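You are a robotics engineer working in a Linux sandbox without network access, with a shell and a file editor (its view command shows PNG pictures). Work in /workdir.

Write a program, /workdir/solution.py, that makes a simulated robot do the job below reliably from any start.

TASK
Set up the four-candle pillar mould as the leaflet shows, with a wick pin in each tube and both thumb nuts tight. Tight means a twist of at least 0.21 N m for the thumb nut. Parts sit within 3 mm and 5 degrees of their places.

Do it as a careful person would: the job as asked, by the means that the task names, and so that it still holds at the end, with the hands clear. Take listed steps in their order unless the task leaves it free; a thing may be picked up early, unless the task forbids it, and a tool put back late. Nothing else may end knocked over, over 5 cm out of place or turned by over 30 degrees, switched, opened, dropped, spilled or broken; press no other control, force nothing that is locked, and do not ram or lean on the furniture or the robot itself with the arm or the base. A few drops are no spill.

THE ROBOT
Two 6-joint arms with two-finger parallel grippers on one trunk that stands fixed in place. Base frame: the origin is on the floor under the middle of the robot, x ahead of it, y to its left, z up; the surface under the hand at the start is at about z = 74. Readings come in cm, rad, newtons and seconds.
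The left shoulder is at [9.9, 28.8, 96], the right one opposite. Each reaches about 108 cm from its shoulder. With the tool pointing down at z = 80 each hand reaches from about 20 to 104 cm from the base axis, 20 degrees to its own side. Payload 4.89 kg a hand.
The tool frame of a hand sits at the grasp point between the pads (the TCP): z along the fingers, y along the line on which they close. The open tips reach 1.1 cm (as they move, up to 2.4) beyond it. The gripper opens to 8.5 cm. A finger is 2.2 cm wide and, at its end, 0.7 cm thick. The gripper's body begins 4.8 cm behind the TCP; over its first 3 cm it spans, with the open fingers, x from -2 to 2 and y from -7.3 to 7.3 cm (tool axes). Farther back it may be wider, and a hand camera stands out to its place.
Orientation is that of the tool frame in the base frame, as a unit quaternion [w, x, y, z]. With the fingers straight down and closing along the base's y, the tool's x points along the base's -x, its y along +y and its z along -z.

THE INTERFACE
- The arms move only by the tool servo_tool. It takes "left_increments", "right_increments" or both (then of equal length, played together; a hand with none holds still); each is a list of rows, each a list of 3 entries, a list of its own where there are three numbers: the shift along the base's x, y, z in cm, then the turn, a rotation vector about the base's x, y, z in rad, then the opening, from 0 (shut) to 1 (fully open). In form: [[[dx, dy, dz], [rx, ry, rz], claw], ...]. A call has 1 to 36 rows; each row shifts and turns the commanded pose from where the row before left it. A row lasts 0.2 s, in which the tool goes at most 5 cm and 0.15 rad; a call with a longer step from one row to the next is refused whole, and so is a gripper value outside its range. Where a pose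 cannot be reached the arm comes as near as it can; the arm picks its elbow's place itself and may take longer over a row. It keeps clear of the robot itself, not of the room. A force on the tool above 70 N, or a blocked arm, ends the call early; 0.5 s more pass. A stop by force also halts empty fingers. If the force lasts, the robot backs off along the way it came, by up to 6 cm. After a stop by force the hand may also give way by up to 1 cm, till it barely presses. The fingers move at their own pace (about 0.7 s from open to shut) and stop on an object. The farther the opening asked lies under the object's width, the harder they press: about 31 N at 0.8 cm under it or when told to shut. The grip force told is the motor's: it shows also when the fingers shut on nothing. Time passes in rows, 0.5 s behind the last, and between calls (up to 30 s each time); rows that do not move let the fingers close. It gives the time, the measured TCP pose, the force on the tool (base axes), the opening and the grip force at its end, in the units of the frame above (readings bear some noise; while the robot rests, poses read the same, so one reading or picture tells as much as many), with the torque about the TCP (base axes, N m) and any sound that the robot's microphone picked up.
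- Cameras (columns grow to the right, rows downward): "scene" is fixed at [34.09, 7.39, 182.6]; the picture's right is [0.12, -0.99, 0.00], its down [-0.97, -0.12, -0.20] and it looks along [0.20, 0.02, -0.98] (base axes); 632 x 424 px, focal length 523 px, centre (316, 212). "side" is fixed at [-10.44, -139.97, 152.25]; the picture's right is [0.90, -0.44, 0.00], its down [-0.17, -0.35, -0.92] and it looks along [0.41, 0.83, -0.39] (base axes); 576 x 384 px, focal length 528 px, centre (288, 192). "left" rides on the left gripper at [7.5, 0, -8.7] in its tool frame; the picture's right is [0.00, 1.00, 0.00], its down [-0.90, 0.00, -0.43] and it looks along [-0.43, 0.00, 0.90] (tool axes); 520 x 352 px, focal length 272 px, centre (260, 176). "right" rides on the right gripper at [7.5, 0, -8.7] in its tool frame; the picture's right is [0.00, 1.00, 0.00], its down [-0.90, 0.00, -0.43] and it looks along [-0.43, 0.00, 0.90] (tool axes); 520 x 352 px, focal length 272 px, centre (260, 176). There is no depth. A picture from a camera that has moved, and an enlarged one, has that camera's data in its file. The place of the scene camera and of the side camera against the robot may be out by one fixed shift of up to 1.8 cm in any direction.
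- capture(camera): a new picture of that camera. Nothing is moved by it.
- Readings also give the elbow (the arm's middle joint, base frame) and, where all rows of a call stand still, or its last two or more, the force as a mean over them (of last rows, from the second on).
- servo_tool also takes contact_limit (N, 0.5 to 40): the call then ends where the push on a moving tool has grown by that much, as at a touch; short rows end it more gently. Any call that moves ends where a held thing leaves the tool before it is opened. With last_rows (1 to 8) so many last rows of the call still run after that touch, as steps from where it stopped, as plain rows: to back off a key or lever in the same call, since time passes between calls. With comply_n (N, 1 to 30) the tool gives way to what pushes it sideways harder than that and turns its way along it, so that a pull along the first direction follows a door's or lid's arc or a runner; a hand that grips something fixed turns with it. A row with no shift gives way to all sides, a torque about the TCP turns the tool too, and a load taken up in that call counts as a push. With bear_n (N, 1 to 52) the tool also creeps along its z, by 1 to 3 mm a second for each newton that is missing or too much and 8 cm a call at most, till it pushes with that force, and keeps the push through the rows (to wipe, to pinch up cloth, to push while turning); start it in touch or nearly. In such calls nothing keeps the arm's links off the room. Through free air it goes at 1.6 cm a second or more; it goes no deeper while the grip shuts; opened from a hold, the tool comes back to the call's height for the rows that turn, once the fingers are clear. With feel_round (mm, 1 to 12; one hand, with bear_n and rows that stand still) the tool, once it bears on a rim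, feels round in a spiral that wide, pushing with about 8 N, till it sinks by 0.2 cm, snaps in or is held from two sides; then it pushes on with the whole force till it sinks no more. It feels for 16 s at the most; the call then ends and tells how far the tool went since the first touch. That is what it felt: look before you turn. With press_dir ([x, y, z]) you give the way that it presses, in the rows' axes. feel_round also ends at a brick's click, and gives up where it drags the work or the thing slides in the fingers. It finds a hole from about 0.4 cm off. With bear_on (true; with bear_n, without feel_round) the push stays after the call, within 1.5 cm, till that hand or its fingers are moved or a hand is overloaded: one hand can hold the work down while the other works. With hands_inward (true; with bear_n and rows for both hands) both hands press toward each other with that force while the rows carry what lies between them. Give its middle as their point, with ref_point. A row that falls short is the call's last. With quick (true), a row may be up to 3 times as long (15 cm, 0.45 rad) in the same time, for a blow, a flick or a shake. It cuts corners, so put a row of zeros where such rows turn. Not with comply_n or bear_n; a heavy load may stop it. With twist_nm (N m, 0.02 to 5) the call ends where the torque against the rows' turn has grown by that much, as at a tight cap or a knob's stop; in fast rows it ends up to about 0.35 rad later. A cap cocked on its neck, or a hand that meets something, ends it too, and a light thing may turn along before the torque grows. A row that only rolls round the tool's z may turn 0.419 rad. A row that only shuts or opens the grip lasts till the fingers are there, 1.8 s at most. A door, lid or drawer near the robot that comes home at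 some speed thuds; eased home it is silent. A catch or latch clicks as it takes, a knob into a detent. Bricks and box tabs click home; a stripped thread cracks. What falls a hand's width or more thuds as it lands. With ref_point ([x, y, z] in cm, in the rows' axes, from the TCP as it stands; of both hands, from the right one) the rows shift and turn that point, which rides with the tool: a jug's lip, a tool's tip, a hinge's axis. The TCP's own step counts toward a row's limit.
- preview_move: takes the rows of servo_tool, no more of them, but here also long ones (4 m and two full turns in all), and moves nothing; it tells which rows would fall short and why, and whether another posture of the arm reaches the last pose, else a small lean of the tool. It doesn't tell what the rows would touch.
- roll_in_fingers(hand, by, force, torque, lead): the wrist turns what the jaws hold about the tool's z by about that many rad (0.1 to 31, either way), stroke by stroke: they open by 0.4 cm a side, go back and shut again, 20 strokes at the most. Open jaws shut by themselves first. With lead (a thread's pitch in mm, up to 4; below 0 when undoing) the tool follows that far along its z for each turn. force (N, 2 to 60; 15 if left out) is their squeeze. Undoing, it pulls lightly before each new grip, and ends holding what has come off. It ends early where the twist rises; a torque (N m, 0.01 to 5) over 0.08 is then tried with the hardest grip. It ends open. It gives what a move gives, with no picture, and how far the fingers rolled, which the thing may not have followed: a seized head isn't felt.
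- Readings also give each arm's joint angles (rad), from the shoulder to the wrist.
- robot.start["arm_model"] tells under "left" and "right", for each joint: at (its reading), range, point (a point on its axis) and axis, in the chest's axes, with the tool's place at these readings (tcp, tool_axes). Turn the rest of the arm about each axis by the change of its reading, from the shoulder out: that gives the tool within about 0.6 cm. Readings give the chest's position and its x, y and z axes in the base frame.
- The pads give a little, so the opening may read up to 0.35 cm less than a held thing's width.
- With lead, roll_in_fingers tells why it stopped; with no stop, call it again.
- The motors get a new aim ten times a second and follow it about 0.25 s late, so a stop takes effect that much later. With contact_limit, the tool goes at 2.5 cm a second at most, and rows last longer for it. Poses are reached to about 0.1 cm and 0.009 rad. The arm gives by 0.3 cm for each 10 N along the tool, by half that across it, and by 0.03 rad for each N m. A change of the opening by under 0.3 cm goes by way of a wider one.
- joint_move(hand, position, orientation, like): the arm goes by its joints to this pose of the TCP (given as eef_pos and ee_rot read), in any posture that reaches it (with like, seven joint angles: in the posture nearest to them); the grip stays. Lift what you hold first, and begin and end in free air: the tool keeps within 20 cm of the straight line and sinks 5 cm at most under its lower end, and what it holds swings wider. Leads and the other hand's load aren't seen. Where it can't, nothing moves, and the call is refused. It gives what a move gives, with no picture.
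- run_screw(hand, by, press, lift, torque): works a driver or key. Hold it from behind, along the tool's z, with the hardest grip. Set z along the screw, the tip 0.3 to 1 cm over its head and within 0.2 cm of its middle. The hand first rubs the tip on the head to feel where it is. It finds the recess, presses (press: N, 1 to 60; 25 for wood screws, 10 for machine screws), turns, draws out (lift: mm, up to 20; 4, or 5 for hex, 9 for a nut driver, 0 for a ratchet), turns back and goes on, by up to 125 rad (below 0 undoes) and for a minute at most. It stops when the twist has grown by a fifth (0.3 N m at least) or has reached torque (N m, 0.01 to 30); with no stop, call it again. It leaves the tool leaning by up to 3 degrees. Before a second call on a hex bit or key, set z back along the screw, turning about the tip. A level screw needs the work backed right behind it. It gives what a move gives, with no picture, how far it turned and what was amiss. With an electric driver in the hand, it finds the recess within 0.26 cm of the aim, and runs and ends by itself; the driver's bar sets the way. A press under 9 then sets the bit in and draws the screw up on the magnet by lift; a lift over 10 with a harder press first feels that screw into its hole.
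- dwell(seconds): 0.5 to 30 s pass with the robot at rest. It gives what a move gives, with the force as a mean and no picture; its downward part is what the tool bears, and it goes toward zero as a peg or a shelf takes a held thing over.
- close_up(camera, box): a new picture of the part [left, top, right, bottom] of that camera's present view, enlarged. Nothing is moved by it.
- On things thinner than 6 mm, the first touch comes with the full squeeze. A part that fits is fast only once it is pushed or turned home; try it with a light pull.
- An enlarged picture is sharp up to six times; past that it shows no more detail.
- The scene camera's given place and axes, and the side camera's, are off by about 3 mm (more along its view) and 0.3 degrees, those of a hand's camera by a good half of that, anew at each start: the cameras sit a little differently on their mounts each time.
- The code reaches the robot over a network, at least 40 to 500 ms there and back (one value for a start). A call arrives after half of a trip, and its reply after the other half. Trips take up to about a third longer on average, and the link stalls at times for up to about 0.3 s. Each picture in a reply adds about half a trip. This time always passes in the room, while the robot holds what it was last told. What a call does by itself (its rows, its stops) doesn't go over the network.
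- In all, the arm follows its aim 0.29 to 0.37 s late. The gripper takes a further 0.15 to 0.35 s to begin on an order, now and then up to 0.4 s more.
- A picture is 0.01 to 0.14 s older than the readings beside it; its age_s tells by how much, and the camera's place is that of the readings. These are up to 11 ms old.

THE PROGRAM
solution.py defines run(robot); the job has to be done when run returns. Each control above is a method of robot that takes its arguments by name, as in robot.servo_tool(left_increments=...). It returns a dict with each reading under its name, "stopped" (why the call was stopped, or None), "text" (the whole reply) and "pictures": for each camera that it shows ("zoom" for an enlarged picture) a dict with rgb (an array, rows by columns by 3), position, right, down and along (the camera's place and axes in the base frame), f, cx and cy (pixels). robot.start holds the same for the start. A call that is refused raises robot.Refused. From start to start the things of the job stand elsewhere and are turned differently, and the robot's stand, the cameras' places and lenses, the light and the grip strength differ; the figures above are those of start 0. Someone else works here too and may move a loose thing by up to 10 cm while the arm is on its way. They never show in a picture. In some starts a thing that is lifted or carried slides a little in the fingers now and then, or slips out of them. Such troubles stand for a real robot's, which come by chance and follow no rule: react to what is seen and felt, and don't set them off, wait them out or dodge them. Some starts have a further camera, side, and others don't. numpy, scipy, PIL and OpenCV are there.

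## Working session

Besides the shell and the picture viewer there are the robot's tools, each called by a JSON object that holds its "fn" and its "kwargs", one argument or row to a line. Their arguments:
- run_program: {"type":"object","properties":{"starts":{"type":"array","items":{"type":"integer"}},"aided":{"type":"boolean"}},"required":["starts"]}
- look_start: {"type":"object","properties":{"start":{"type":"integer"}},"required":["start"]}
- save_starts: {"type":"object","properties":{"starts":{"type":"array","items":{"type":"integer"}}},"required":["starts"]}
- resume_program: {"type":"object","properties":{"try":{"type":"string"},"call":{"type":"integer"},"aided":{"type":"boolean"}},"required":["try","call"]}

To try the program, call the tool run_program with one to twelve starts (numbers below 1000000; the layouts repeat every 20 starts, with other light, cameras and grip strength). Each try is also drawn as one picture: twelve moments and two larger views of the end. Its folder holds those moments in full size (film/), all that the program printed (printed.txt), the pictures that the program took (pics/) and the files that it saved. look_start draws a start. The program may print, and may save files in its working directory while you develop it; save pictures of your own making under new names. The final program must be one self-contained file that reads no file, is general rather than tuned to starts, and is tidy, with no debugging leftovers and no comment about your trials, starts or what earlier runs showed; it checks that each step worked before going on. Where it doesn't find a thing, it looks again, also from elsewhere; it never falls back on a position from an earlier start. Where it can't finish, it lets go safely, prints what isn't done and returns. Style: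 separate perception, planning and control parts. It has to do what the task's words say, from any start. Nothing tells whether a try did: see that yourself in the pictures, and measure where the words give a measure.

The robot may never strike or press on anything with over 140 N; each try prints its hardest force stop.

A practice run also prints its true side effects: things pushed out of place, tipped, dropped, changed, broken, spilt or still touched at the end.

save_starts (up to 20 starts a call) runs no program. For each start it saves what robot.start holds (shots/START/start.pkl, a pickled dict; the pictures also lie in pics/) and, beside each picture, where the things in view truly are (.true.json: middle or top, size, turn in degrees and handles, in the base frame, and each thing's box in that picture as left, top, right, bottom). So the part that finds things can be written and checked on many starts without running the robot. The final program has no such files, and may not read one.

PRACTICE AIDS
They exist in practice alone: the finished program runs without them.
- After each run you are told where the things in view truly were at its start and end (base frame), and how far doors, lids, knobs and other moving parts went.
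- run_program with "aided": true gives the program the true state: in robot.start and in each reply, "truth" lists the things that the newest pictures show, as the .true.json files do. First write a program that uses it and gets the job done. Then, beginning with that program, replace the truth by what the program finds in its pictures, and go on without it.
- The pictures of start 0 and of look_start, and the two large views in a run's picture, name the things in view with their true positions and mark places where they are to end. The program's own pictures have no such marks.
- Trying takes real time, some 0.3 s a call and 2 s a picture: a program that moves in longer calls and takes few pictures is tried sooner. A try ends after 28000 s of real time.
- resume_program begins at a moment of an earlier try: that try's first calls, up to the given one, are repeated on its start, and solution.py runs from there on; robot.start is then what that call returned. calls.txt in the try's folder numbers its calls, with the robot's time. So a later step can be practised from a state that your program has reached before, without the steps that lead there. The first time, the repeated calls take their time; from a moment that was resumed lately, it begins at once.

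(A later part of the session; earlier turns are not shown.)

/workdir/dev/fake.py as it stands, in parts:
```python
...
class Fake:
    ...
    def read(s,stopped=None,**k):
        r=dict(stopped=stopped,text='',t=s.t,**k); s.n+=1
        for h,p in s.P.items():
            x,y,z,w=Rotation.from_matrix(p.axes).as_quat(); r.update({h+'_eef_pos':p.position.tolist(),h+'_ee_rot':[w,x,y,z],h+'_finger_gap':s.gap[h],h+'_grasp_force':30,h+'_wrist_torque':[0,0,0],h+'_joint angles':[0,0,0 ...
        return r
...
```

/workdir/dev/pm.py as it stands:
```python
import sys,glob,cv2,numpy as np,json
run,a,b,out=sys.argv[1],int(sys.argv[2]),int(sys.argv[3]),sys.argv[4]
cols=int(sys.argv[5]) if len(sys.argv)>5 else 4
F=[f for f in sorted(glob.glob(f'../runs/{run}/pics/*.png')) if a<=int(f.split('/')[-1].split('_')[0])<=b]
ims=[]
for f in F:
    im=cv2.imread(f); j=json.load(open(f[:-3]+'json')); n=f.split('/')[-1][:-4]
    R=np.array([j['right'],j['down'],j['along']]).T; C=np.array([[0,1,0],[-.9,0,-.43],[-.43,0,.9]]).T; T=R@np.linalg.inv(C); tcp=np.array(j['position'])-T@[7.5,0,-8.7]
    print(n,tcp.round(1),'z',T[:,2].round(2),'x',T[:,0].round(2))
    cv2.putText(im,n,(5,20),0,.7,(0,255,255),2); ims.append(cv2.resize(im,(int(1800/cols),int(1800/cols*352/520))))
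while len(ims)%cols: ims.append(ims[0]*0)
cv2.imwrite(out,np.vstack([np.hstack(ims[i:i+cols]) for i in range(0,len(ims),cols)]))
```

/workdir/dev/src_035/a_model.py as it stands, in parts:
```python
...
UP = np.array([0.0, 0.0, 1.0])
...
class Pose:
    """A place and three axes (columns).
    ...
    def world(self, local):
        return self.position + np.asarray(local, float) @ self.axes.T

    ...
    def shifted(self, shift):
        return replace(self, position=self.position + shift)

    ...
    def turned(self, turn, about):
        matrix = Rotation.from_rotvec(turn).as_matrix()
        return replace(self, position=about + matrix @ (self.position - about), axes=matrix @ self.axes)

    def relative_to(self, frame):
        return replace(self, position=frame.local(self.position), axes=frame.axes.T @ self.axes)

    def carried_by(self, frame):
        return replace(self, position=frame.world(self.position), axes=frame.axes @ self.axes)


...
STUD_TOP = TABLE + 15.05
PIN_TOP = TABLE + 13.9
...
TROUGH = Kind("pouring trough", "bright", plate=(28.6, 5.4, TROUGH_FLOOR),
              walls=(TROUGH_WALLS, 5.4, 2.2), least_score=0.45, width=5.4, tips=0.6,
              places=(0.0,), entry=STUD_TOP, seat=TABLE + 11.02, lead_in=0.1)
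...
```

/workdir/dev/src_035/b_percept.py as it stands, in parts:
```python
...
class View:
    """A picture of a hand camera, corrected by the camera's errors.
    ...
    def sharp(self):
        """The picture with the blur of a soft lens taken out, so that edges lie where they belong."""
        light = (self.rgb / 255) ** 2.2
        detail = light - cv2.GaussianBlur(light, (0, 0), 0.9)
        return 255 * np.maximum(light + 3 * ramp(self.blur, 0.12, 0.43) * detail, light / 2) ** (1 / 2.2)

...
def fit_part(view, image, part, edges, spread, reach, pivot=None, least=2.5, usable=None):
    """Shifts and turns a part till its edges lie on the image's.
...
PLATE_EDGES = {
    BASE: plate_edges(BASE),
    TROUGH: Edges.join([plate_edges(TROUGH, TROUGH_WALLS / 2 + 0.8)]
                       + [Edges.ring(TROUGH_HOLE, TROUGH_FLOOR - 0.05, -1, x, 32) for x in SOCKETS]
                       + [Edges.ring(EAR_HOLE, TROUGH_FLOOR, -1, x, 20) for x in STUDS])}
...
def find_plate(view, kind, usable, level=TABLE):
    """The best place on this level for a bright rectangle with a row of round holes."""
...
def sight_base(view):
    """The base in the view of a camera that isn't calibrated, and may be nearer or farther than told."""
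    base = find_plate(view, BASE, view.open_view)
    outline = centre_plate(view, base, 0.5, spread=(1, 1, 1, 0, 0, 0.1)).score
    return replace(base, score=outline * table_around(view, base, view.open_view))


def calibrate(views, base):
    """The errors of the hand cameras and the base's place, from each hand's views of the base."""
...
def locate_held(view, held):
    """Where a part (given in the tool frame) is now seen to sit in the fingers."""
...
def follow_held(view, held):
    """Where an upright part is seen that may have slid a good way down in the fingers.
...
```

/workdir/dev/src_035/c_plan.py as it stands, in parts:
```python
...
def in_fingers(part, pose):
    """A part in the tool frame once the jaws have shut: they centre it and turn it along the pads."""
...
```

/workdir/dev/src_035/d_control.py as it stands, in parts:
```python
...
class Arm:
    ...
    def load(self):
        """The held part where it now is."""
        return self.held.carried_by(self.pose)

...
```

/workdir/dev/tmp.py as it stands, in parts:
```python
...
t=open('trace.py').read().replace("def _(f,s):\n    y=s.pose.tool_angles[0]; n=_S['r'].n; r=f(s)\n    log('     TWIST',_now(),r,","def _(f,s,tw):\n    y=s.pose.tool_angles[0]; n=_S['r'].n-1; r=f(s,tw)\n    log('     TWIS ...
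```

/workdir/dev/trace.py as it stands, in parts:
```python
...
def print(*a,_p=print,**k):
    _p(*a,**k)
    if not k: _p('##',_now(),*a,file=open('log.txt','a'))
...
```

```bash
cd /workdir/dev; cat load.py; cat > pv.py <<'E'
exec(open("load.py").read())
def pics(run):
    return {int(f.split('/')[-1].split('_')[0]):f[:-4] for f in sorted(glob.glob(f'/workdir/runs/{run}/pics/*.png')) if '/000' not in f}
def pview(f,gap=8.5,m=None):
    p=json.load(open(f+'.json')); p['rgb']=np.array(Image.open(f+'.png').convert('RGB'))
    return View(p,gap) if m is None else View(p,gap,m[f.split('_')[-1]])
def calib(run):
    P=list(pics(run).values())[:10]
    A={s:[pview(f) for f in P if f.endswith(s)] for s in('right','left')}
    b=sight_base(A['right'][1]); return calibrate({s:A[s][1:5] for s in A},b)
E
cat > tr.py <<'E'
from pv import *
run='035_start2621'; m,b=calib(run); P=pics(run); print(m,b.position,b.heading)
print(TROUGH, STUD_TOP, PIN_TOP)
v=pview(P[447],8.5,m); t=find_plate(v,TROUGH,v.open_view); print(t.position,t.heading,t.score)
v=pview(P[453],TROUGH.width,m); h=in_fingers(t,v.tool); print('held',h.position,h.axis); h0=locate_held(v,h); print('seen',h0.position,h0.axis,h0.score)
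for n in (453,457,460,471,474,485,488):
    v=pview(P[n],TROUGH.width,m); s=follow_held(v,h0); print(n,v.tool.position,'follow',s.position,s.axis,round(s.score,2))
    pads = Pose(v.tool.world(1.2 * UP), v.tool.axes); R=[]
    for slide,pitch in product(np.arange(0,1.6,.3),np.arange(-.2,.21,.04)):
        g=h0.shifted(slide*UP).turned(np.array([0,pitch,0]),1.2*UP).carried_by(v.tool)
        R.append(fit_part(v,v.sharp.min(axis=2),g,PLATE_EDGES[TROUGH],(0.3,0.05,0.3,0,0.05,0.004),.5,pads,least=4))
    for s in sorted(R,key=lambda s:-s.score)[:3]:
        r=s.relative_to(v.tool); print('    ',r.position,r.axis,round(r.score,2),'lowest',round(s.lowest,2))
E
python3 tr.py; python3 pm.py 035_start3128 277 323 m.png
```

```text
import glob,pickle,json,time
from PIL import Image
exec(''.join(open(f).read() for f in sorted(glob.glob('/workdir/dev/src/[a-e]_*.py'))))
from lib import tile
np.set_printoptions(suppress=True,linewidth=200,precision=3)
NAME={PIN:'wick pin',SEAL:'mould seal',TUBE:'mould tube',SPACER:'spacer sleeve',NUT:'thumb nut'}
def dots(im,v,P,col=(0,255,255),k=1):
    for q in v.project(P)*k: cv2.circle(im,(int(q[0]),int(q[1])),0,col,1)
def records(run):
    R=[]
    with open(run+'/rec.pkl','rb') as f:
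        while True:
            try: R.append(pickle.load(f))
            except EOFError: return R
def picture(call):
    p=dict(list(call['pics'].values())[0]); p['rgb']=cv2.imdecode(np.frombuffer(p['rgb'],np.uint8),1); return p
def truth(run):
    s=int(run.split('start')[-1])%20; T={}
    for f in glob.glob(f'/workdir/shots/{s}/pics/*.true.json'):
        for x in json.load(open(f))['things']: T[(x['name'],tuple(x['centre']))]=x
    return list(T.values())
KINDS={k.name:k for k in LEAFLET_ORDER+(BASE,)}
def undump(d): return d and Part(d[1],d[2],KINDS[d[0]],d[3])
def views(run):
    R=records(run); calls={r['n']:r for r in R if r['tag']=='call'}; V={}
    for r in R:
        if r['tag']=='view':
            v=V[r['n']]=View(picture(calls[r['n']]),r['gap'],np.r_[r['mount'],0][:7]); v.rec=r; v.label=r['label']; v.truth=calls[r['n']]['reply'].get('truth',[])
            v.held=undump(r['held'])
            if r['base']:
                v.bench=Bench(undump(r['base'])); v.bench.home={(KINDS[k],p) for k,p in r['home']}; v.bench.loose=[undump(p) for p in r['loose']]
    return V
def crop(v,P,half=2.6,k=200,img=None):
    c=v.project(P); h=half*v.focal/v.depth(P); s=k/(2*h)
    return cv2.warpAffine(np.uint8(v.rgb if img is None else img),np.float32([[s,0,k/2-s*(c[0]-.5)],[0,s,k/2-s*(c[1]-.5)]]),(k,k),flags=cv2.INTER_CUBIC)
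def show(ims,cols): Image.fromarray(tile(ims,cols)).save('/workdir/dev/m.png')
{'right': array([ 0.081,  0.108, -0.013,  0.005,  0.003,  0.   ,  0.288]), 'left': array([-0.122, -0.01 , -0.08 , -0.001,  0.001, -0.   ,  0.31 ])} [68.117 -1.05  74.   ] 1.5713895230862054
Kind(name='pouring trough', colour='bright', frusta=(), plate=(28.6, 5.4, 0.9), walls=(21.8, 5.4, 2.2), reversible=False, rings=(), under_rings=(), top_lead=0.0, channel=0, least_score=0.45, width=5.4, tips=0.6, stretches=(), lean=0.1, places=(0.0,), entry=89.05, seat=85.02, lead_in=0.1) 89.05 87.9
[78.488  0.644 74.   ] 1.656306767841672 0.9659090909090909
held [0.019 0.006 2.566] [ 0.005 -0.006 -1.   ]
seen [0.015 0.015 2.577] [ 0.013 -0.006 -1.   ] 0.8727272727272727
453 [78.519  0.616 76.566] follow [0.013 0.015 2.581] [ 0.013 -0.006 -1.   ] 0.87
     [0.013 0.015 2.582] [ 0.014 -0.006 -1.   ] 0.88 lowest 73.83
     [0.013 0.015 2.582] [ 0.014 -0.006 -1.   ] 0.88 lowest 73.83
     [0.013 0.015 2.582] [ 0.014 -0.006 -1.   ] 0.88 lowest 73.83
457 [77.013 -0.886 93.601] follow [0.003 0.012 2.596] [ 0.014 -0.006 -1.   ] 0.79
     [-0.001  0.012  2.602] [ 0.015 -0.006 -1.   ] 0.79 lowest 90.82
     [0.001 0.012 2.599] [ 0.015 -0.006 -1.   ] 0.79 lowest 90.83
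     [0.001 0.012 2.599] [ 0.015 -0.006 -1.   ] 0.79 lowest 90.83
460 [68.112 -1.085 92.432] follow [0.007 0.006 2.563] [ 0.007 -0.006 -1.   ] 0.7
     [-0.007  0.001  2.589] [ 0.01  -0.006 -1.   ] 0.74 lowest 89.65
     [-0.007  0.001  2.589] [ 0.01  -0.006 -1.   ] 0.74 lowest 89.65
     [-0.011  0.002  2.596] [ 0.011 -0.006 -1.   ] 0.74 lowest 89.63
471 [56.512 -1.054 93.714] follow [0.002 0.016 3.057] [ 0.059 -0.006 -0.998] 0.35
     [-0.056  0.017  2.919] [ 0.127 -0.005 -0.992] 0.82 lowest 88.96
     [-0.055  0.016  2.921] [ 0.127 -0.005 -0.992] 0.81 lowest 88.95
     [-0.055  0.018  2.915] [ 0.127 -0.005 -0.992] 0.81 lowest 88.97
474 [68.064 -0.868 92.474] follow [-0.02  -0.002  2.802] [ 0.106 -0.006 -0.994] 0.57
     [-0.078 -0.003  2.942] [ 0.128 -0.006 -0.992] 0.79 lowest 87.74
     [-0.078 -0.003  2.942] [ 0.128 -0.006 -0.992] 0.79 lowest 87.74
     [-0.078 -0.003  2.941] [ 0.128 -0.006 -0.992] 0.79 lowest 87.74
485 [56.992 -1.015 93.749] follow [-0.007  0.005  2.732] [ 0.017 -0.006 -1.   ] 0.15
     [-0.261  0.016  3.054] [ 0.311 -0.004 -0.95 ] 0.72 lowest 86.24
     [-0.261  0.016  3.053] [ 0.311 -0.004 -0.95 ] 0.72 lowest 86.25
     [-0.262  0.016  3.053] [ 0.311 -0.005 -0.95 ] 0.72 lowest 86.25
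488 [68.191 -0.837 92.416] follow [0.031 0.016 2.613] [ 0.019 -0.006 -1.   ] 0.14
     [-0.27   0.021  3.053] [ 0.309 -0.005 -0.951] 0.65 lowest 85.02
     [-0.268  0.023  3.054] [ 0.31  -0.005 -0.951] 0.64 lowest 85.01
     [-0.267  0.024  3.054] [ 0.31  -0.005 -0.95 ] 0.62 lowest 85.01
277_right [ 61.6 -24.3 100. ] z [ 0. -0. -1.] x [ 0. -1.  0.]
281_right [ 73.3 -24.4  87.1] z [-0.  0. -1.] x [ 0.01 -1.   -0.  ]
292_right [ 73.  -24.2  93.6] z [-0. -0. -1.] x [-1. -0.  0.]
294_right [ 55.5 -34.9  93.6] z [-0. -0. -1.] x [-1. -0.  0.]
300_right [ 55.4 -34.7  82.8] z [-0. -0. -1.] x [-1.  0.  0.]
306_right [ 72.  -16.  102.3] z [-0.01 -0.   -1.  ] x [-1.    0.    0.01]
308_right [ 53.  -25.5  96.7] z [ 0.2   0.   -0.98] x [-0.98 -0.   -0.2 ]
310_right [ 61.5 -31.   96.7] z [-0.08  0.19 -0.98] x [ 0.4 -0.9 -0.2]
313_right [ 61.6 -20.   96.6] z [-0.08 -0.18 -0.98] x [ 0.4   0.9  -0.19]
315_right [ 55.  -31.2  96.7] z [ 0.2   0.01 -0.98] x [-0.98  0.   -0.2 ]
317_right [ 63.6 -36.8  96.7] z [-0.08  0.18 -0.98] x [ 0.41 -0.89 -0.2 ]
319_right [ 63.6 -25.7  96.7] z [-0.08 -0.18 -0.98] x [ 0.41  0.89 -0.2 ]
321_right [ 75.  -31.2  96.7] z [ 0.2  -0.   -0.98] x [-0.98 -0.   -0.2 ]
323_right [ 83.4 -36.7  96.7] z [-0.08  0.18 -0.98] x [ 0.41 -0.89 -0.2 ]
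```

View /workdir/dev/m.png

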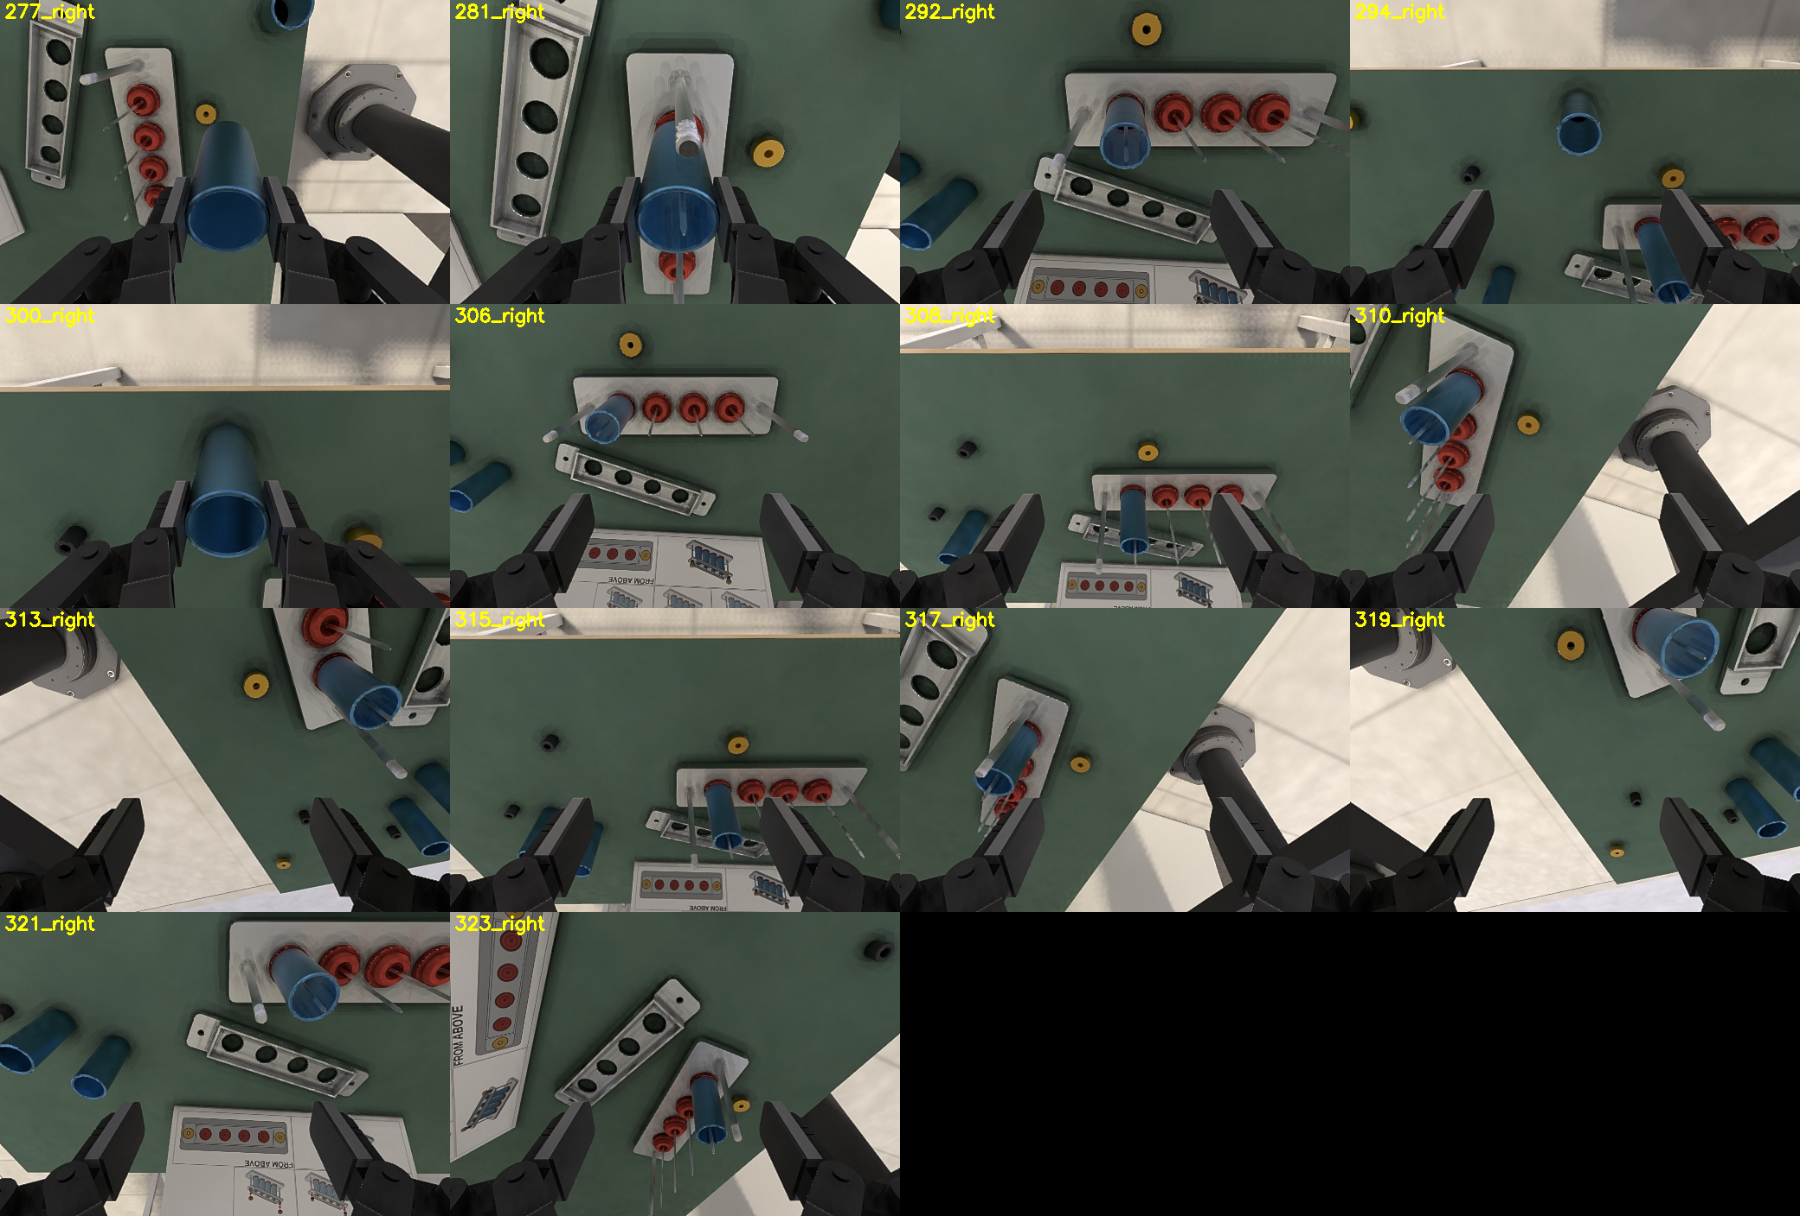

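```bash
cd /workdir/dev; grep -n "EAR_HOLE\|STUDS\b.*=\|STUD_\w* *=\|TROUGH_FLOOR *[,=]" src/a_model.py | head; cat hook.py trace.py; cat exp2_head.py exp2.py | head -80; grep -n -i "trough" ../runs/034_start1879/log.txt | head -20
```

```text
109:STUD_TOP = TABLE + 15.05
112:STUDS = (-12.8, 12.8)
113:TROUGH_FLOOR, TROUGH_WALLS, TROUGH_HOLE, EAR_HOLE = 0.9, 21.8, 1.6, 0.46
195:              places=STUDS, entry=STUD_TOP, seat=TROUGH.seat + TROUGH_FLOOR, lead_in=0.1)
200:           places=STUDS, entry=STUD_TOP, seat=SPACER.seat + 2.0)


# ---- development hooks ----
import pickle as _pk, time as _tm
_LOG=[]; _T0=_tm.time()
def log(*a): print(*a,file=open("log.txt","a"))
def keep(tag,**d):
    _pk.dump(dict(tag=tag,**d),open('rec.pkl','ab'))
class _Spy:
    def __init__(s,robot): s._r=robot; s.start=robot.start; s.Refused=robot.Refused; s.n=0; s.last=robot.start; s.hist=[]
    def __getattr__(s,name):
        f=getattr(s._r,name)
        def g(**k):
            r=f(**k); s.n+=1; s.last=r if name!='preview_move' else s.last
            d={a:b for a,b in r.items() if a!='pictures'}
            s.hist.append(d)
            pics={c:dict(p,rgb=cv2.imencode('.png',p['rgb'])[1].tobytes()) for c,p in (r.get('pictures') or {}).items()}
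            keep('call',n=s.n,name=name,args=k,reply=d,pics=pics)
            extra=[l for l in r['text'].split('\n') if not l.startswith(('left_','right_','chest','t:','left joints','right joints','stops so far','truth'))]
            if name not in('capture','close_up','preview_move') and (any('changed by as much' not in l for l in extra+[r['stopped']] if l)): log(f"   [{s.n} t={r.get('t')}] {name}",r['stopped'] and r['stopped'][:70],[l[:400] for l in extra if l!=r['stopped'] and 'changed by as much' not in l])
            return r
        return g
import sys as _sys, traceback as _tb
_S={}
def _f(a,n=2): return '['+' '.join(f'{x:.{n}f}' for x in np.ravel(a))+']'
def _dump(p): return p and (p.kind.name,p.position,p.axes,p.score)
def _wrap(cls,name):
    def deco(g):
        f=getattr(cls,name); setattr(cls,name,lambda self,*a,**k:g(f,self,*a,**k))
    return deco
def _now():
    _S['t']=_S['r'].last.get('t') or _S.get('t'); return f"[{_S['r'].n} {_S['t']}]"
@_wrap(Arm,'look')
def _(f,s):
    v=f(s); j=_S['job']; b=j.bench; _S['truth']=_S['r'].last.get('truth',[])
    fr=_sys._getframe(2); label=fr.f_code.co_name
    if label=='look_from': label=fr.f_back.f_code.co_name
    keep('view',label=label,n=_S['r'].n,h=s.side,gap=s.gap,mount=s.mount,held=_dump(s.held),base=b and _dump(b.base),home=b and [(k.name,p) for k,p in b.home],loose=b and [_dump(p) for p in b.loose])
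    return v
@_wrap(Arm,'feel_to')
def _(f,s,goal,*a,**k):
    r=f(s,goal,*a,**k)
    if r: log('     touch',_now(),'tcp',_f(s.pose.position),'goal z %.2f'%goal.position[2],'foot',s.held and _f(_S['job'].bench.base.local(s.load.position)+[0,0,74]),'F',s.reading[s.side+'_ft_force'],a)
    return r
def _true(kind,p):
    T=[x for x in _S.get('truth',[]) if kind.name[-4:] in x['name']]
    if not T: return ''
    x=min(T,key=lambda x:np.linalg.norm(p-x['centre'])); return f" true {x['centre']} tilt {x.get('tilt')}"
@_wrap(Job,'take')
def _(f,s,g):
    p=g.part; log(_now(),'TAKE',p.kind.name,s.arm.side,_f(p.middle,1),'%.2f'%p.score,'stray'*p.stray,'ang',_f(np.degrees(g.pose.tool_angles[:2]),0),'room %.2f gap %.1f'%(g.room,g.gap),_true(p.kind,p.middle)); f(s,g)
    log('     got gap',s.arm.gap,'N',s.arm.reading[s.arm.side+'_grasp_force'],'held',_f(s.arm.held.position),_f(s.arm.held.axis))
@_wrap(Job,'hand_over')
def _(f,s):
    f(s); log('     HANDED',_now(),s.arm.side,s.arm.gap,_f(s.arm.held.waist),_f(s.arm.held.axis))
@_wrap(Job,'set_down')
def _(f,s):
    k=s.arm.held.kind; f(s); log('     SETDOWN',_now(),_f(s.focus,1),_true(k,s.focus))
@_wrap(Arm,'release')
def _(f,s):
    if s.load.lowest<TABLE+1.5 and s.held.kind is not PIN or s.pose.axis[2]>-.9: log('     release ang',_f(np.degrees(s.pose.tool_angles[:2]),0),'slant %.0f low %.2f'%(np.degrees(s.load.slant),s.load.lowest))
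    f(s)
@_wrap(Job,'look_round')
def _(f,s,spot,kind,**k):
    log('   round',_now(),kind.name,_f(spot,1),k); f(s,spot,kind,**k)
@_wrap(Arm,'can_reach')
def _(f,s,g):
    r=f(s,g)
    if not r: log('     no reach',_f(g.position,1),_f(np.degrees(g.tool_angles[:2]),0))
    return r
for _n in ('feel_round','spin'):
    def _g(f,s,*a,_n=_n):
        f(s,*a); log('    ',_n,_now(),'foot',_f(_S['job'].bench.base.local(s.load.position)+[0,0,74]),'F',s.reading[s.side+'_ft_force'])
    _wrap(Arm,_n)(_g)
@_wrap(Arm,'roll')
def _(f,s,*a):
    r=f(s,*a); log('     ROLL',_now(),a,r,_f(s.pose.position)); return r
@_wrap(Arm,'bears_twist')
def _(f,s,tw):
    y=s.pose.tool_angles[0]; n=_S['r'].n-1; r=f(s,tw)
    log('     TWIST',_now(),r,'%.3f'%tw,[(q['stopped'] and q['stopped'][:30],q[s.side+'_wrist_torque'][2],q[s.side+'_grasp_force'],q[s.side+'_finger_gap']) for q in _S['r'].hist[n-_S['r'].n:]],'turned %.3f'%(y-s.pose.tool_angles[0])); return r
@_wrap(Job,'inspect')
def _(f,s,kind,place):
    r=f(s,kind,place); p=seated(kind,place,s.bench.base).middle; log('     inspect',r,_f(p,1),_true(kind,p)); return r
_fs=find_stray
def find_stray(views,kind,known,centre):
    keep('stray',n=_S['r'].n,kind=kind.name,known=[_dump(p) for p in known],centre=centre)
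    p=_fs(views,kind,known,centre); log('     stray',_now(),p and (_f(p.middle),_f(p.axis),'%.2f'%p.score,_true(kind,p.middle))); return p
@_wrap(Job,'insert')
def _(f,s,place):
    f(s,place); log('     IN',_now(),place,'foot',_f(s.bench.base.local(s.arm.load.position)+[0,0,74]))
_lh=follow_held
def follow_held(view,held,*a,**k):
    r=_lh(view,held,*a,**k); T=[x for x in _S['r'].last.get('truth',[]) if held.kind.name[-4:] in x['name']]
    t=''
    if T:
        x=min(T,key=lambda x:np.linalg.norm(view.tool.world(held.middle)-x['centre'])); t=f" true mid {_f(view.tool.local(x['centre']))} tilt {x.get('tilt')}"
    if r.score<0.45 or np.linalg.norm(r.middle-held.middle)>0.45: log('     hold',_now(),'mid',_f(r.middle),'axis',_f(r.axis[:2],3),'%.2f'%r.score,t)
    return r
_cl=carrying_level
def carrying_level(way,held,gap,bench):
    r=_cl(way,held,gap,bench); log('     level %.0f'%(r-74)); return r
@_wrap(Job,'check_hold')
def _(f,s,view):
    h=s.arm.held; f(s,view)
    if s.arm.held is not h and np.linalg.norm(s.arm.held.middle-h.middle)>.15: log('     SLID',_now(),_f(s.arm.held.middle-h.middle),_f(s.arm.held.axis))
@_wrap(Bench,'follow_base')
def _(f,s,view,held=None):
    b=s.base; r=f(s,view,held)
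    if not r or flat_distance(b.position,s.base.position)>0.05: log('     base',_now(),r,_f(s.base.position[:2]-b.position[:2]),'%.4f %.2f'%(s.base.heading-b.heading,s.base.score))
    return r
@_wrap(Job,'survey')
def _(f,s):
    f(s); log(_now(),'survey',_f(s.bench.base.position),[len(s.bench.loose_of(k)) for k in LEAFLET_ORDER],[_f(a.mount,3) for a in s.arms.values()])
def print(*a,_p=print,**k):
    _p(*a,**k)
    if not k: _p('##',_now(),*a,file=open('log.txt','a'))
_init=Job.__init__
def _i(s,robot): _init(s,robot); _S['job']=s
Job.__init__=_i
_run=run
def run(robot):
    _S['r']=_Spy(robot)
    try: _run(_S['r'])
    except BaseException: log(_tb.format_exc()); raise
    finally: log('END',_now(),'real %.0f'%(_tm.time()-_T0))
EXTRA=False

def _setup(robot):
    robot.start.setdefault("arm_model",{h:{"point":[[6.0,y,0.0]]} for h,y in(("left",42.),("right",-42.))})
    robot.start.setdefault("chest position",[0,0,96.])
    j=Job(robot); j.bench=Bench(Part.level(BASE,72.98891285215089,-15.874566522402388,1.5718513519744008)); j.focus=j.bench.base.position
    j.bench.home={(k,p) for k in LEAFLET_ORDER for p in k.places}
    for h,m in {'right': [0.07314954292118538, 0.048179156671074516, 0.22461978210220798, 0.0021367775702507484, 0.001445489640539711, 0.0008291971988887148], 'left': [0.03566063235155647, 0.06259912099451488, 0.005723475693195382, -0.0008754387891603557, 0.00022632666933194762, 0.002247357639931093]}.items(): j.arms[h].mount=np.array(m)
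    return j
def nuts(j):
    j.arm.look(); log('   truth',[(x['centre'],x['yaw'],x.get('tilt')) for x in _S['truth'] if 'nut' in x['name'] or 'trough' in x['name']])
def curve(j,step,most,limit):
    a=j.arm; a.set_jaws(0); a.set_jaws(0); y0=a.pose.tool_angles[0]; out=[]
    for i in range(most):
        a.servo([[STILL,(a.pose.axis*step).tolist(),0]]+[[STILL,STILL,0]]*2)
        t=a.reading[a.side+'_wrist_torque'][2]; out.append('%.2f:%.2f'%(y0-a.pose.tool_angles[0],t))
        if abs(t)>limit: break
    log('   curve',_now(),'gap',a.gap,'N',a.reading[a.side+'_grasp_force'],' '.join(out),a.reading[a.side+'_ft_force'])
    a.set_jaws(NUT.width+1.6); nuts(j)
def _run(robot):
    j=_setup(robot); a=j.arm
    j.reach_for_nut(12.8); nuts(j); a.roll(30,SNUG); nuts(j); curve(j,0.05,10,0.15)
    a.roll(-2.5,TIGHT); nuts(j)
    j.reach_for_nut(-12.8); nuts(j); a.roll(30,SNUG); nuts(j); curve(j,0.05,25,0.26)
    j.reach_for_nut(12.8); nuts(j); curve(j,0.1,28,0.26)
    j.reach_for_nut(-12.8); nuts(j); curve(j,0.05,20,0.26)
    j.reach_for_nut(12.8); nuts(j); curve(j,0.05,25,2)
98:[338 741.1] TAKE pouring trough right [81.8 -7.6 75.1] 0.92  ang [78 0] room 2.00 gap 7.2 
```

```bash
cd /workdir/runs; for r in 035_*; do echo -n "$r rolls: "; awk '{if($4=="roll_in_fingers") printf "%d(%.0fs) ", $1, $2-p; p=$2}' $r/calls.txt; echo; done
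```

```text
035_start2010 rolls: 384(65s) 385(39s) 407(65s) 408(40s) 414(52s) 415(12s) 424(50s) 434(17s) 
035_start2131 rolls: 414(67s) 415(42s) 434(64s) 435(41s) 443(52s) 444(12s) 453(51s) 463(18s) 
035_start2243 rolls: 380(64s) 381(41s) 402(65s) 403(42s) 412(52s) 413(12s) 423(51s) 433(13s) 
035_start2366 rolls: 410(65s) 411(41s) 431(65s) 432(42s) 439(53s) 440(12s) 450(51s) 463(17s) 
035_start2412 rolls: 399(64s) 400(40s) 419(63s) 420(41s) 426(50s) 427(12s) 436(51s) 446(63s) 447(24s) 456(60s) 457(24s) 467(64s) 468(24s) 479(60s) 480(24s) 497(62s) 498(24s) 515(62s) 516(24s) 532(13s) 541(60s) 542(41s) 
035_start2500 rolls: 389(66s) 390(42s) 412(66s) 413(40s) 423(52s) 424(12s) 433(53s) 443(15s) 
035_start2621 rolls: 
035_start2742 rolls: 374(64s) 375(41s) 393(65s) 394(41s) 400(53s) 401(12s) 411(50s) 420(17s) 
035_start2864 rolls: 400(66s) 401(42s) 504(66s) 505(41s) 511(52s) 512(12s) 523(64s) 524(13s) 534(17s) 
035_start2985 rolls: 516(66s) 517(43s) 554(67s) 555(42s) 561(53s) 562(12s) 574(50s) 583(17s) 
035_start3007 rolls: 355(66s) 356(42s) 376(65s) 377(42s) 383(52s) 384(12s) 394(52s) 403(17s) 
035_start3128 rolls: 
```

```bash
cd /workdir/runs; for r in 034_start1771 034_start1523 034_start1879; do echo $r; grep "TWIST\|ROLL" $r/log.txt | cut -c1-170 | head -24; done; echo; for r in 02[458]_* 034_*; do [ -f $r/log.txt ] && { echo -n "$r: "; awk '/TAKE pouring/{f=1} /TAKE spacer/{f=0} f' $r/log.txt | grep -v "level\|inspect\|TAKE" | grep "touch\|feel_round\|IN \|got" | cut -c1-125 | sed 's/^ *//; s/held.*//; s/tcp.*goal//' | tr '\n' '|'; echo; }; done
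```

```text
034_start1771
     ROLL [375 1073.0] (25, 0.1) 24.993000000000002 [72.96 -23.78 90.75]
     ROLL [397 1237.3] (25, 0.1) 24.994 [72.94 1.80 91.04]
     ROLL [405 1304.5] (16, 0.1) 10.629 [72.99 1.78 90.68]
     ROLL [406 1316.4] (-2.5, 0.32) 2.496 [72.90 1.79 90.71]
     TWIST [414 1340.7] False [(None, -0.01, 20.7, 2.94), (None, 0.07, 21.1, 2.94), (None, -0.03, 0.1, 4.65)] turned 0.612
     ROLL [415 1416.1] (16, 0.32) 12.846 [73.02 -23.81 90.55]
     TWIST [426 1445.2] False [(None, -0.03, 20.4, 3.02), (None, 0.04, 20.6, 3.02), (None, -0.03, 0.1, 4.61)] turned 0.612
     ROLL [427 1517.1] (16, 0.32) 9.913 [72.96 1.81 90.58]
     TWIST [435 1542.3] False [(None, -0.07, 21.0, 3.0), (None, 0.13, 20.5, 3.0), (None, 0.01, 0.2, 4.63)] turned 0.612
     ROLL [437 1629.0] (16, 0.32) 16.004 [72.96 -23.82 90.96]
     TWIST [446 1655.3] True [(None, 0.0, 20.8, 2.92), ('stopped in row 33 (right hand)', 0.0, 20.7, 2.92), (None, 0.01, 0.0, 4.63)] turned 0.559
     TWIST [456 1683.2] False [(None, 0.02, 20.7, 2.99), (None, 0.15, 20.5, 2.99), (None, -0.02, 0.1, 4.69)] turned 0.609
     ROLL [458 1776.3] (16, 0.32) 16.005 [72.90 -23.86 90.74]
     TWIST [466 1800.8] True [(None, -0.04, 20.6, 2.88), ('stopped in row 34 (right hand)', -0.03, 21.1, 2.91), (None, 0.0, 0.1, 4.67)] turned 0.580
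     TWIST [474 1825.4] False [(None, 0.05, 20.8, 2.95), (None, 0.13, 20.7, 3.03), (None, 0.01, 0.0, 4.65)] turned 0.610
     ROLL [476 1920.2] (16, 0.32) 16.004 [72.88 -23.88 90.41]
     TWIST [485 1940.6] True [(None, -0.03, 21.2, 2.94), ('stopped in row 5 (right hand):', -0.04, 20.8, 2.94), (None, -0.04, 0.0, 4.69)] turned 0.064
     TWIST [494 1967.3] False [(None, 0.04, 20.4, 2.99), (None, 0.17, 20.8, 3.0), (None, -0.01, 0.2, 4.61)] turned 0.614
     ROLL [495 1983.9] (16, 0.32) 0.855 [72.92 -23.94 90.73]
     TWIST [506 2006.5] True [(None, 0.02, 20.6, 2.91), ('stopped in row 5 (right hand):', -0.05, 20.5, 2.91), (None, -0.01, 0.1, 4.64)] turned 0.062
     ROLL [512 2028.5] (16, 0.1) 0.017 [73.06 1.76 90.94]
     TWIST [523 2057.4] False [(None, 0.0, 20.9, 2.95), (None, 0.18, 20.8, 2.98), (None, -0.03, 0.0, 4.61)] turned 0.613
     ROLL [525 2153.4] (16, 0.32) 16.005 [72.96 -23.84 90.81]
     TWIST [533 2178.1] False [(None, -0.02, 21.2, 2.94), (None, 0.17, 21.5, 2.94), (None, -0.01, 0.1, 4.63)] turned 0.613
034_start1523
     ROLL [356 902.1] (25, 0.1) 24.993000000000002 [67.99 -18.83 90.85]
     ROLL [376 1046.9] (25, 0.1) 24.994 [67.98 6.76 90.85]
     ROLL [383 1108.7] (16, 0.1) 10.472 [68.00 6.83 90.63]
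     ROLL [384 1120.2] (-2.5, 0.32) 2.496 [67.98 6.85 90.66]
     TWIST [392 1142.0] False [(None, -0.01, 20.9, 2.92), (None, 0.0, 21.1, 2.92), (None, 0.02, 0.0, 4.65)] turned 0.605
     ROLL [394 1238.4] (16, 0.32) 16.005 [68.05 -18.82 90.36]
     TWIST [402 1258.4] False [(None, -0.04, 21.1, 2.9), (None, 0.08, 20.6, 2.9), (None, 0.05, 0.1, 4.61)] turned 0.614
     ROLL [404 1345.7] (16, 0.32) 16.005 [68.00 6.76 90.81]
     TWIST [413 1370.2] False [(None, 0.01, 20.4, 2.89), (None, 0.22, 20.6, 2.95), (None, 0.0, 0.0, 4.61)] turned 0.614
     ROLL [414 1410.2] (16, 0.32) 2.653 [67.96 -18.78 90.86]
     TWIST [422 1432.2] False [(None, -0.04, 20.8, 2.96), (None, 0.03, 20.8, 2.92), (None, -0.01, 0.1, 4.68)] turned 0.607
     ROLL [423 1506.6] (16, 0.32) 9.599 [68.02 6.82 90.80]
     TWIST [431 1530.2] False [(None, 0.02, 20.3, 2.92), (None, 0.19, 20.3, 2.96), (None, -0.03, 0.0, 4.61)] turned 0.616
     ROLL [433 1631.4] (16, 0.32) 16.003999999999998 [67.87 -18.80 90.68]
     TWIST [441 1653.9] False [(None, -0.09, 21.0, 3.01), (None, 0.01, 20.6, 2.97), (None, 0.04, 0.0, 4.6)] turned 0.612
     ROLL [443 1760.6] (16, 0.32) 16.005 [67.97 6.71 90.74]
     TWIST [451 1783.7] False [(None, 0.08, 20.7, 2.91), (None, 0.26, 20.8, 2.95), (None, 0.02, 0.0, 4.61)] turned 0.611
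     ROLL [453 1884.7] (16, 0.32) 16.003999999999998 [67.87 -18.80 90.74]
     TWIST [462 1903.1] True [(None, -0.02, 20.8, 3.02), ('stopped in row 19 (right hand)', 0.01, 20.8, 2.91), (None, 0.01, 0.0, 4.65)] turned 0.311
     TWIST [471 1917.2] True [(None, 0.04, 20.9, 2.92), ('stopped in row 3 (right hand):', -0.03, 20.9, 2.92), (None, -0.01, 0.1, 4.64)] turned 0.020
     TWIST [479 1938.4] False [(None, 0.02, 21.1, 3.01), (None, 0.08, 20.8, 3.01), (None, 0.02, 0.1, 4.57)] turned 0.618
     ROLL [480 1994.0] (16, 0.32) 6.597 [68.00 6.81 90.82]
     ROLL [486 2017.0] (16, 0.1) 0.0 [68.06 6.82 90.88]
     TWIST [494 2038.9] False [(None, -0.02, 21.3, 2.94), (None, 0.27, 21.0, 2.96), (None, -0.02, 0.0, 4.58)] turned 0.610
034_start1879
     ROLL [435 1064.3] (25, 0.1) 24.993 [67.92 -18.84 90.98]
     ROLL [455 1215.2] (25, 0.1) 24.994 [67.97 6.78 90.97]
     ROLL [462 1277.2] (16, 0.1) 10.926 [67.96 6.76 90.58]
     ROLL [463 1288.7] (-2.5, 0.32) 2.496 [67.96 6.78 90.60]
     TWIST [473 1312.8] False [(None, 0.01, 43.7, 2.88), (None, 0.06, 44.0, 2.88), (None, 0.01, 0.1, 4.59)] turned 0.609
     ROLL [474 1362.2] (16, 0.32) 9.512 [67.94 -18.84 90.59]
     TWIST [482 1382.0] False [(None, 0.04, 44.0, 2.93), (None, 0.09, 43.9, 2.93), (None, 0.01, 0.1, 4.63)] turned 0.613
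     ROLL [483 1397.9] (16, 0.32) 0.628 [67.97 6.76 90.83]
     TWIST [492 1414.0] True [(None, 0.06, 43.9, 2.96), ('stopped in row 8 (right hand):', -0.17, 44.0, 2.89), (None, 0.0, 0.1, 4.6)] turned 0.108
     TWIST [501 1428.2] True [(None, 0.02, 43.8, 3.0), ('stopped in row 3 (right hand):', -0.2, 43.5, 3.0), (None, -0.01, 0.0, 4.55)] turned 0.004
     TWIST [509 1443.3] True [(None, -0.09, 44.0, 2.94), ('stopped in row 8 (right hand):', -0.06, 43.8, 2.88), (None, 0.01, 0.2, 4.64)] turned 0.120

024_start33: got gap 5.4 N 38.3 |touch [297 695.9]  z 88.34 foot [0.02 0.07 86.90] F [0.2, 0.7, -3.3] (0.3, 3)|IN [298 701.3] 0.0 foot [-0.01 0.04 85.00]|
024_start35: got gap 5.39 N 21.5 |touch [294 733.8]  z 88.35 foot [-0.02 0.00 87.11] F [-0.2, 0.1, -3.9] (0.3, 3)|IN [295 739.5] 0.0 foot [-0.01 0.00 84.99]|
024_start37: got gap 5.4 N 34.8 |touch [295 688.2]  z 90.96 foot [-0.04 -0.06 88.79] F [-0.1, 0.0, -2.8] (0.15, 3)|touch [296 696.2]  z 87.33 foot [-0.05 -0.00 85.02] F [-1.9, 0.3, -4.1] (0.12, 12)|IN [296 696.2] 0.0 foot [-0.05 -0.00 85.02]|
024_start49: touch [288 632.6]  z 76.70 foot None F [-1.5, -0.3, 2.3] ()|got gap 5.41 N 22.5 |touch [311 677.3]  z 90.98 foot [-0.04 -0.03 88.41] F [0.5, -0.6, -4.3] (0.15, 3)|IN [312 685.0] 0.0 foot [0.01 -0.06 84.98]|
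025_start105: got gap 5.39 N 28.4 |touch [306 786.0]  z 88.32 foot [0.00 0.06 86.37] F [0.3, -1.0, -3.2] (0.3, 3)|IN [307 790.6] 0.0 foot [-0.03 0.01 84.99]|
025_start38: got gap 5.37 N 30.5 |touch [316 738.2]  z 87.37 foot [-0.03 -0.07 85.28] F [-0.3, 0.1, -2.4] (0.15, 3)|IN [316 738.2] 0.0 foot [-0.03 -0.07 85.28]|
025_start39: got gap 5.38 N 24.2 |touch [304 696.4]  z 88.39 foot [-0.01 -0.01 86.23] F [0.1, 0.1, -3.1] (0.3, 3)|IN [305 700.5] 0.0 foot [-0.02 -0.03 85.02]|
025_start40: got gap 5.39 N 23.9 |touch [289 700.7]  z 76.70 foot None F [-1.8, -0.7, 2.3] ()|got gap 5.41 N 23.7 |touch [309 750.3]  z 87.35 foot [0.05 -0.01 85.10] F [-0.8, -0.8, -3.0] (0.15, 3)|IN [309 750.3] 0.0 foot [0.05 -0.01 85.10]|
025_start43: got gap 5.4 N 27.6 |touch [305 698.3]  z 91.10 foot [0.01 0.04 88.59] F [-0.3, -0.1, -2.6] (0.15, 3)|IN [307 707.3] 0.0 foot [-0.02 -0.02 85.05]|
025_start44: got gap 5.41 N 41.7 |touch [334 775.2]  z 88.29 foot [-0.02 0.03 87.08] F [-0.8, -0.9, -3.9] (0.3, 3)|IN [335 780.9] 0.0 foot [0.02 0.07 85.04]|
025_start46: got gap 5.42 N 33.9 |touch [307 785.7]  z 88.36 foot [0.02 0.02 86.02] F [0.5, 0.3, -2.5] (0.3, 3)|IN [308 789.8] 0.0 foot [0.04 0.03 85.01]|
025_start72: got gap 5.39 N 38.8 |touch [456 1075.0]  z 90.97 foot [0.01 0.05 88.73] F [0.0, 1.2, -1.3] (0.15, 3)|IN [458 1084.2] 0.0 foot [0.14 0.09 85.03]|
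028_start1412: got gap 5.42 N 40.1 |touch [313 703.4]  z 87.28 foot [-0.00 -0.02 85.25] F [-1.1, -0.1, -3.1] (0.15, 3)|IN [313 703.4] 0.0 foot [-0.00 -0.02 85.25]|
028_start1501: got gap 5.4 N 28.3 |touch [296 693.6]  z 87.42 foot [0.02 0.01 85.19] F [0.2, -0.6, -3.4] (0.15, 3)|IN [296 693.6] 0.0 foot [0.02 0.01 85.19]|
028_start1523: 
028_start1545: got gap 5.38 N 39.3 |touch [306 753.1]  z 87.46 foot [0.10 -0.08 85.65] F [0.7, -0.3, -3.3] (0.15, 3)|IN [307 756.4] 0.0 foot [0.10 -0.11 85.00]|
028_start1566: 
028_start1584: got gap 5.4 N 40.0 |touch [298 696.6]  z 90.85 foot [0.10 -0.04 88.83] F [-1.3, -0.5, -1.4] (0.15, 3)|touch [299 698.9]  z 87.22 foot [0.06 0.03 88.74] F [-3.1, -0.6, -2.0] (0.12, 12)|[300 t=705.1] servo_tool stopped in row 2 (right hand): it sank and bears again, or is |feel_round [300 705.1] foot [-0.05 0.08 85.06] F [0.8, -0.1, -2.2]|IN [300 705.1] 0.0 foot [-0.05 0.08 85.06]|
028_start1613: got gap 5.41 N 25.8 |touch [298 654.9]  z 91.03 foot [0.05 -0.01 88.73] F [-0.4, -1.4, -3.8] (0.15, 3)|IN [300 664.0] 0.0 foot [0.01 -0.07 85.05]|
028_start1637: got gap 5.41 N 40.4 |touch [345 725.2]  z 91.09 foot [-0.09 -0.07 88.75] F [-0.3, 1.1, -1.9] (0.15, 3)|IN [347 734.2] 0.0 foot [-0.03 -0.07 85.04]|
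034_start1523: got gap 5.39 N 21.1 |touch [292 650.7]  z 88.44 foot [-0.00 0.00 85.74] F [-1.5, -0.6, -2.4] (0.3, 3)|IN [293 654.0] 0.0 foot [-0.05 -0.01 85.04]|
034_start1566: got gap 5.41 N 36.7 |touch [299 656.3]  z 87.31 foot [-0.01 0.01 85.23] F [0.4, 0.0, -2.5] (0.15, 3)|IN [299 656.3] 0.0 foot [-0.01 0.01 85.23]|
034_start1708: got gap 5.4 N 29.7 |touch [309 733.9]  z 87.30 foot [-0.02 -0.01 85.04] F [1.0, 1.1, -1.8] (0.15, 3)|IN [309 733.9] 0.0 foot [-0.02 -0.01 85.04]|
034_start1729: got gap 5.38 N 20.3 |touch [302 705.0]  z 88.41 foot [0.02 0.00 86.43] F [-0.3, -1.3, -3.6] (0.3, 3)|IN [303 709.6] 0.0 foot [0.04 -0.00 85.03]|
034_start1750: got gap 5.41 N 40.4 |touch [397 891.2]  z 88.31 foot [0.01 0.02 86.72] F [0.5, -0.5, -3.0] (0.3, 3)|IN [398 896.1] 0.0 foot [-0.04 0.00 85.03]|
034_start1771: got gap 5.41 N 21.1 |touch [301 774.8]  z 90.87 foot [-0.01 -0.05 88.74] F [-0.6, 0.0, -2.0] (0.15, 3)|IN [303 784.5] 0.0 foot [-0.00 0.02 85.00]|
034_start1794: got gap 5.39 N 21.2 |touch [285 641.1]  z 87.34 foot [-0.01 0.00 85.17] F [0.9, 1.0, -2.5] (0.15, 3)|IN [285 641.1] 0.0 foot [-0.01 0.00 85.17]|
034_start1815: got gap 5.43 N 36.4 |touch [304 690.3]  z 88.31 foot [0.02 0.01 86.92] F [0.9, 0.3, -2.2] (0.3, 3)|IN [305 695.6] 0.0 foot [0.04 -0.06 85.01]|
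034_start1836: got gap 5.41 N 27.0 |touch [311 810.1]  z 88.35 foot [-0.04 0.04 85.73] F [0.4, 1.0, -2.8] (0.3, 3)|IN [312 813.8] 0.0 foot [-0.05 0.06 85.01]|
034_start1858: got gap 5.39 N 37.7 |touch [363 931.0]  z 87.27 foot [-0.05 0.05 85.15] F [-0.4, -0.4, -2.9] (0.15, 3)|IN [363 931.0] 0.0 foot [-0.05 0.05 85.15]|
034_start1879: got gap 5.39 N 43.5 |touch [358 793.2]  z 87.34 foot [-0.03 -0.05 85.11] F [1.5, -0.3, -2.5] (0.15, 3)|IN [358 793.2] 0.0 foot [-0.03 -0.05 85.11]|
034_start1882: got gap 5.4 N 37.2 |touch [298 664.7]  z 87.31 foot [-0.04 -0.00 85.32] F [2.2, 0.7, -3.5] (0.15, 3)|IN [298 664.7] 0.0 foot [-0.04 -0.00 85.32]|
```

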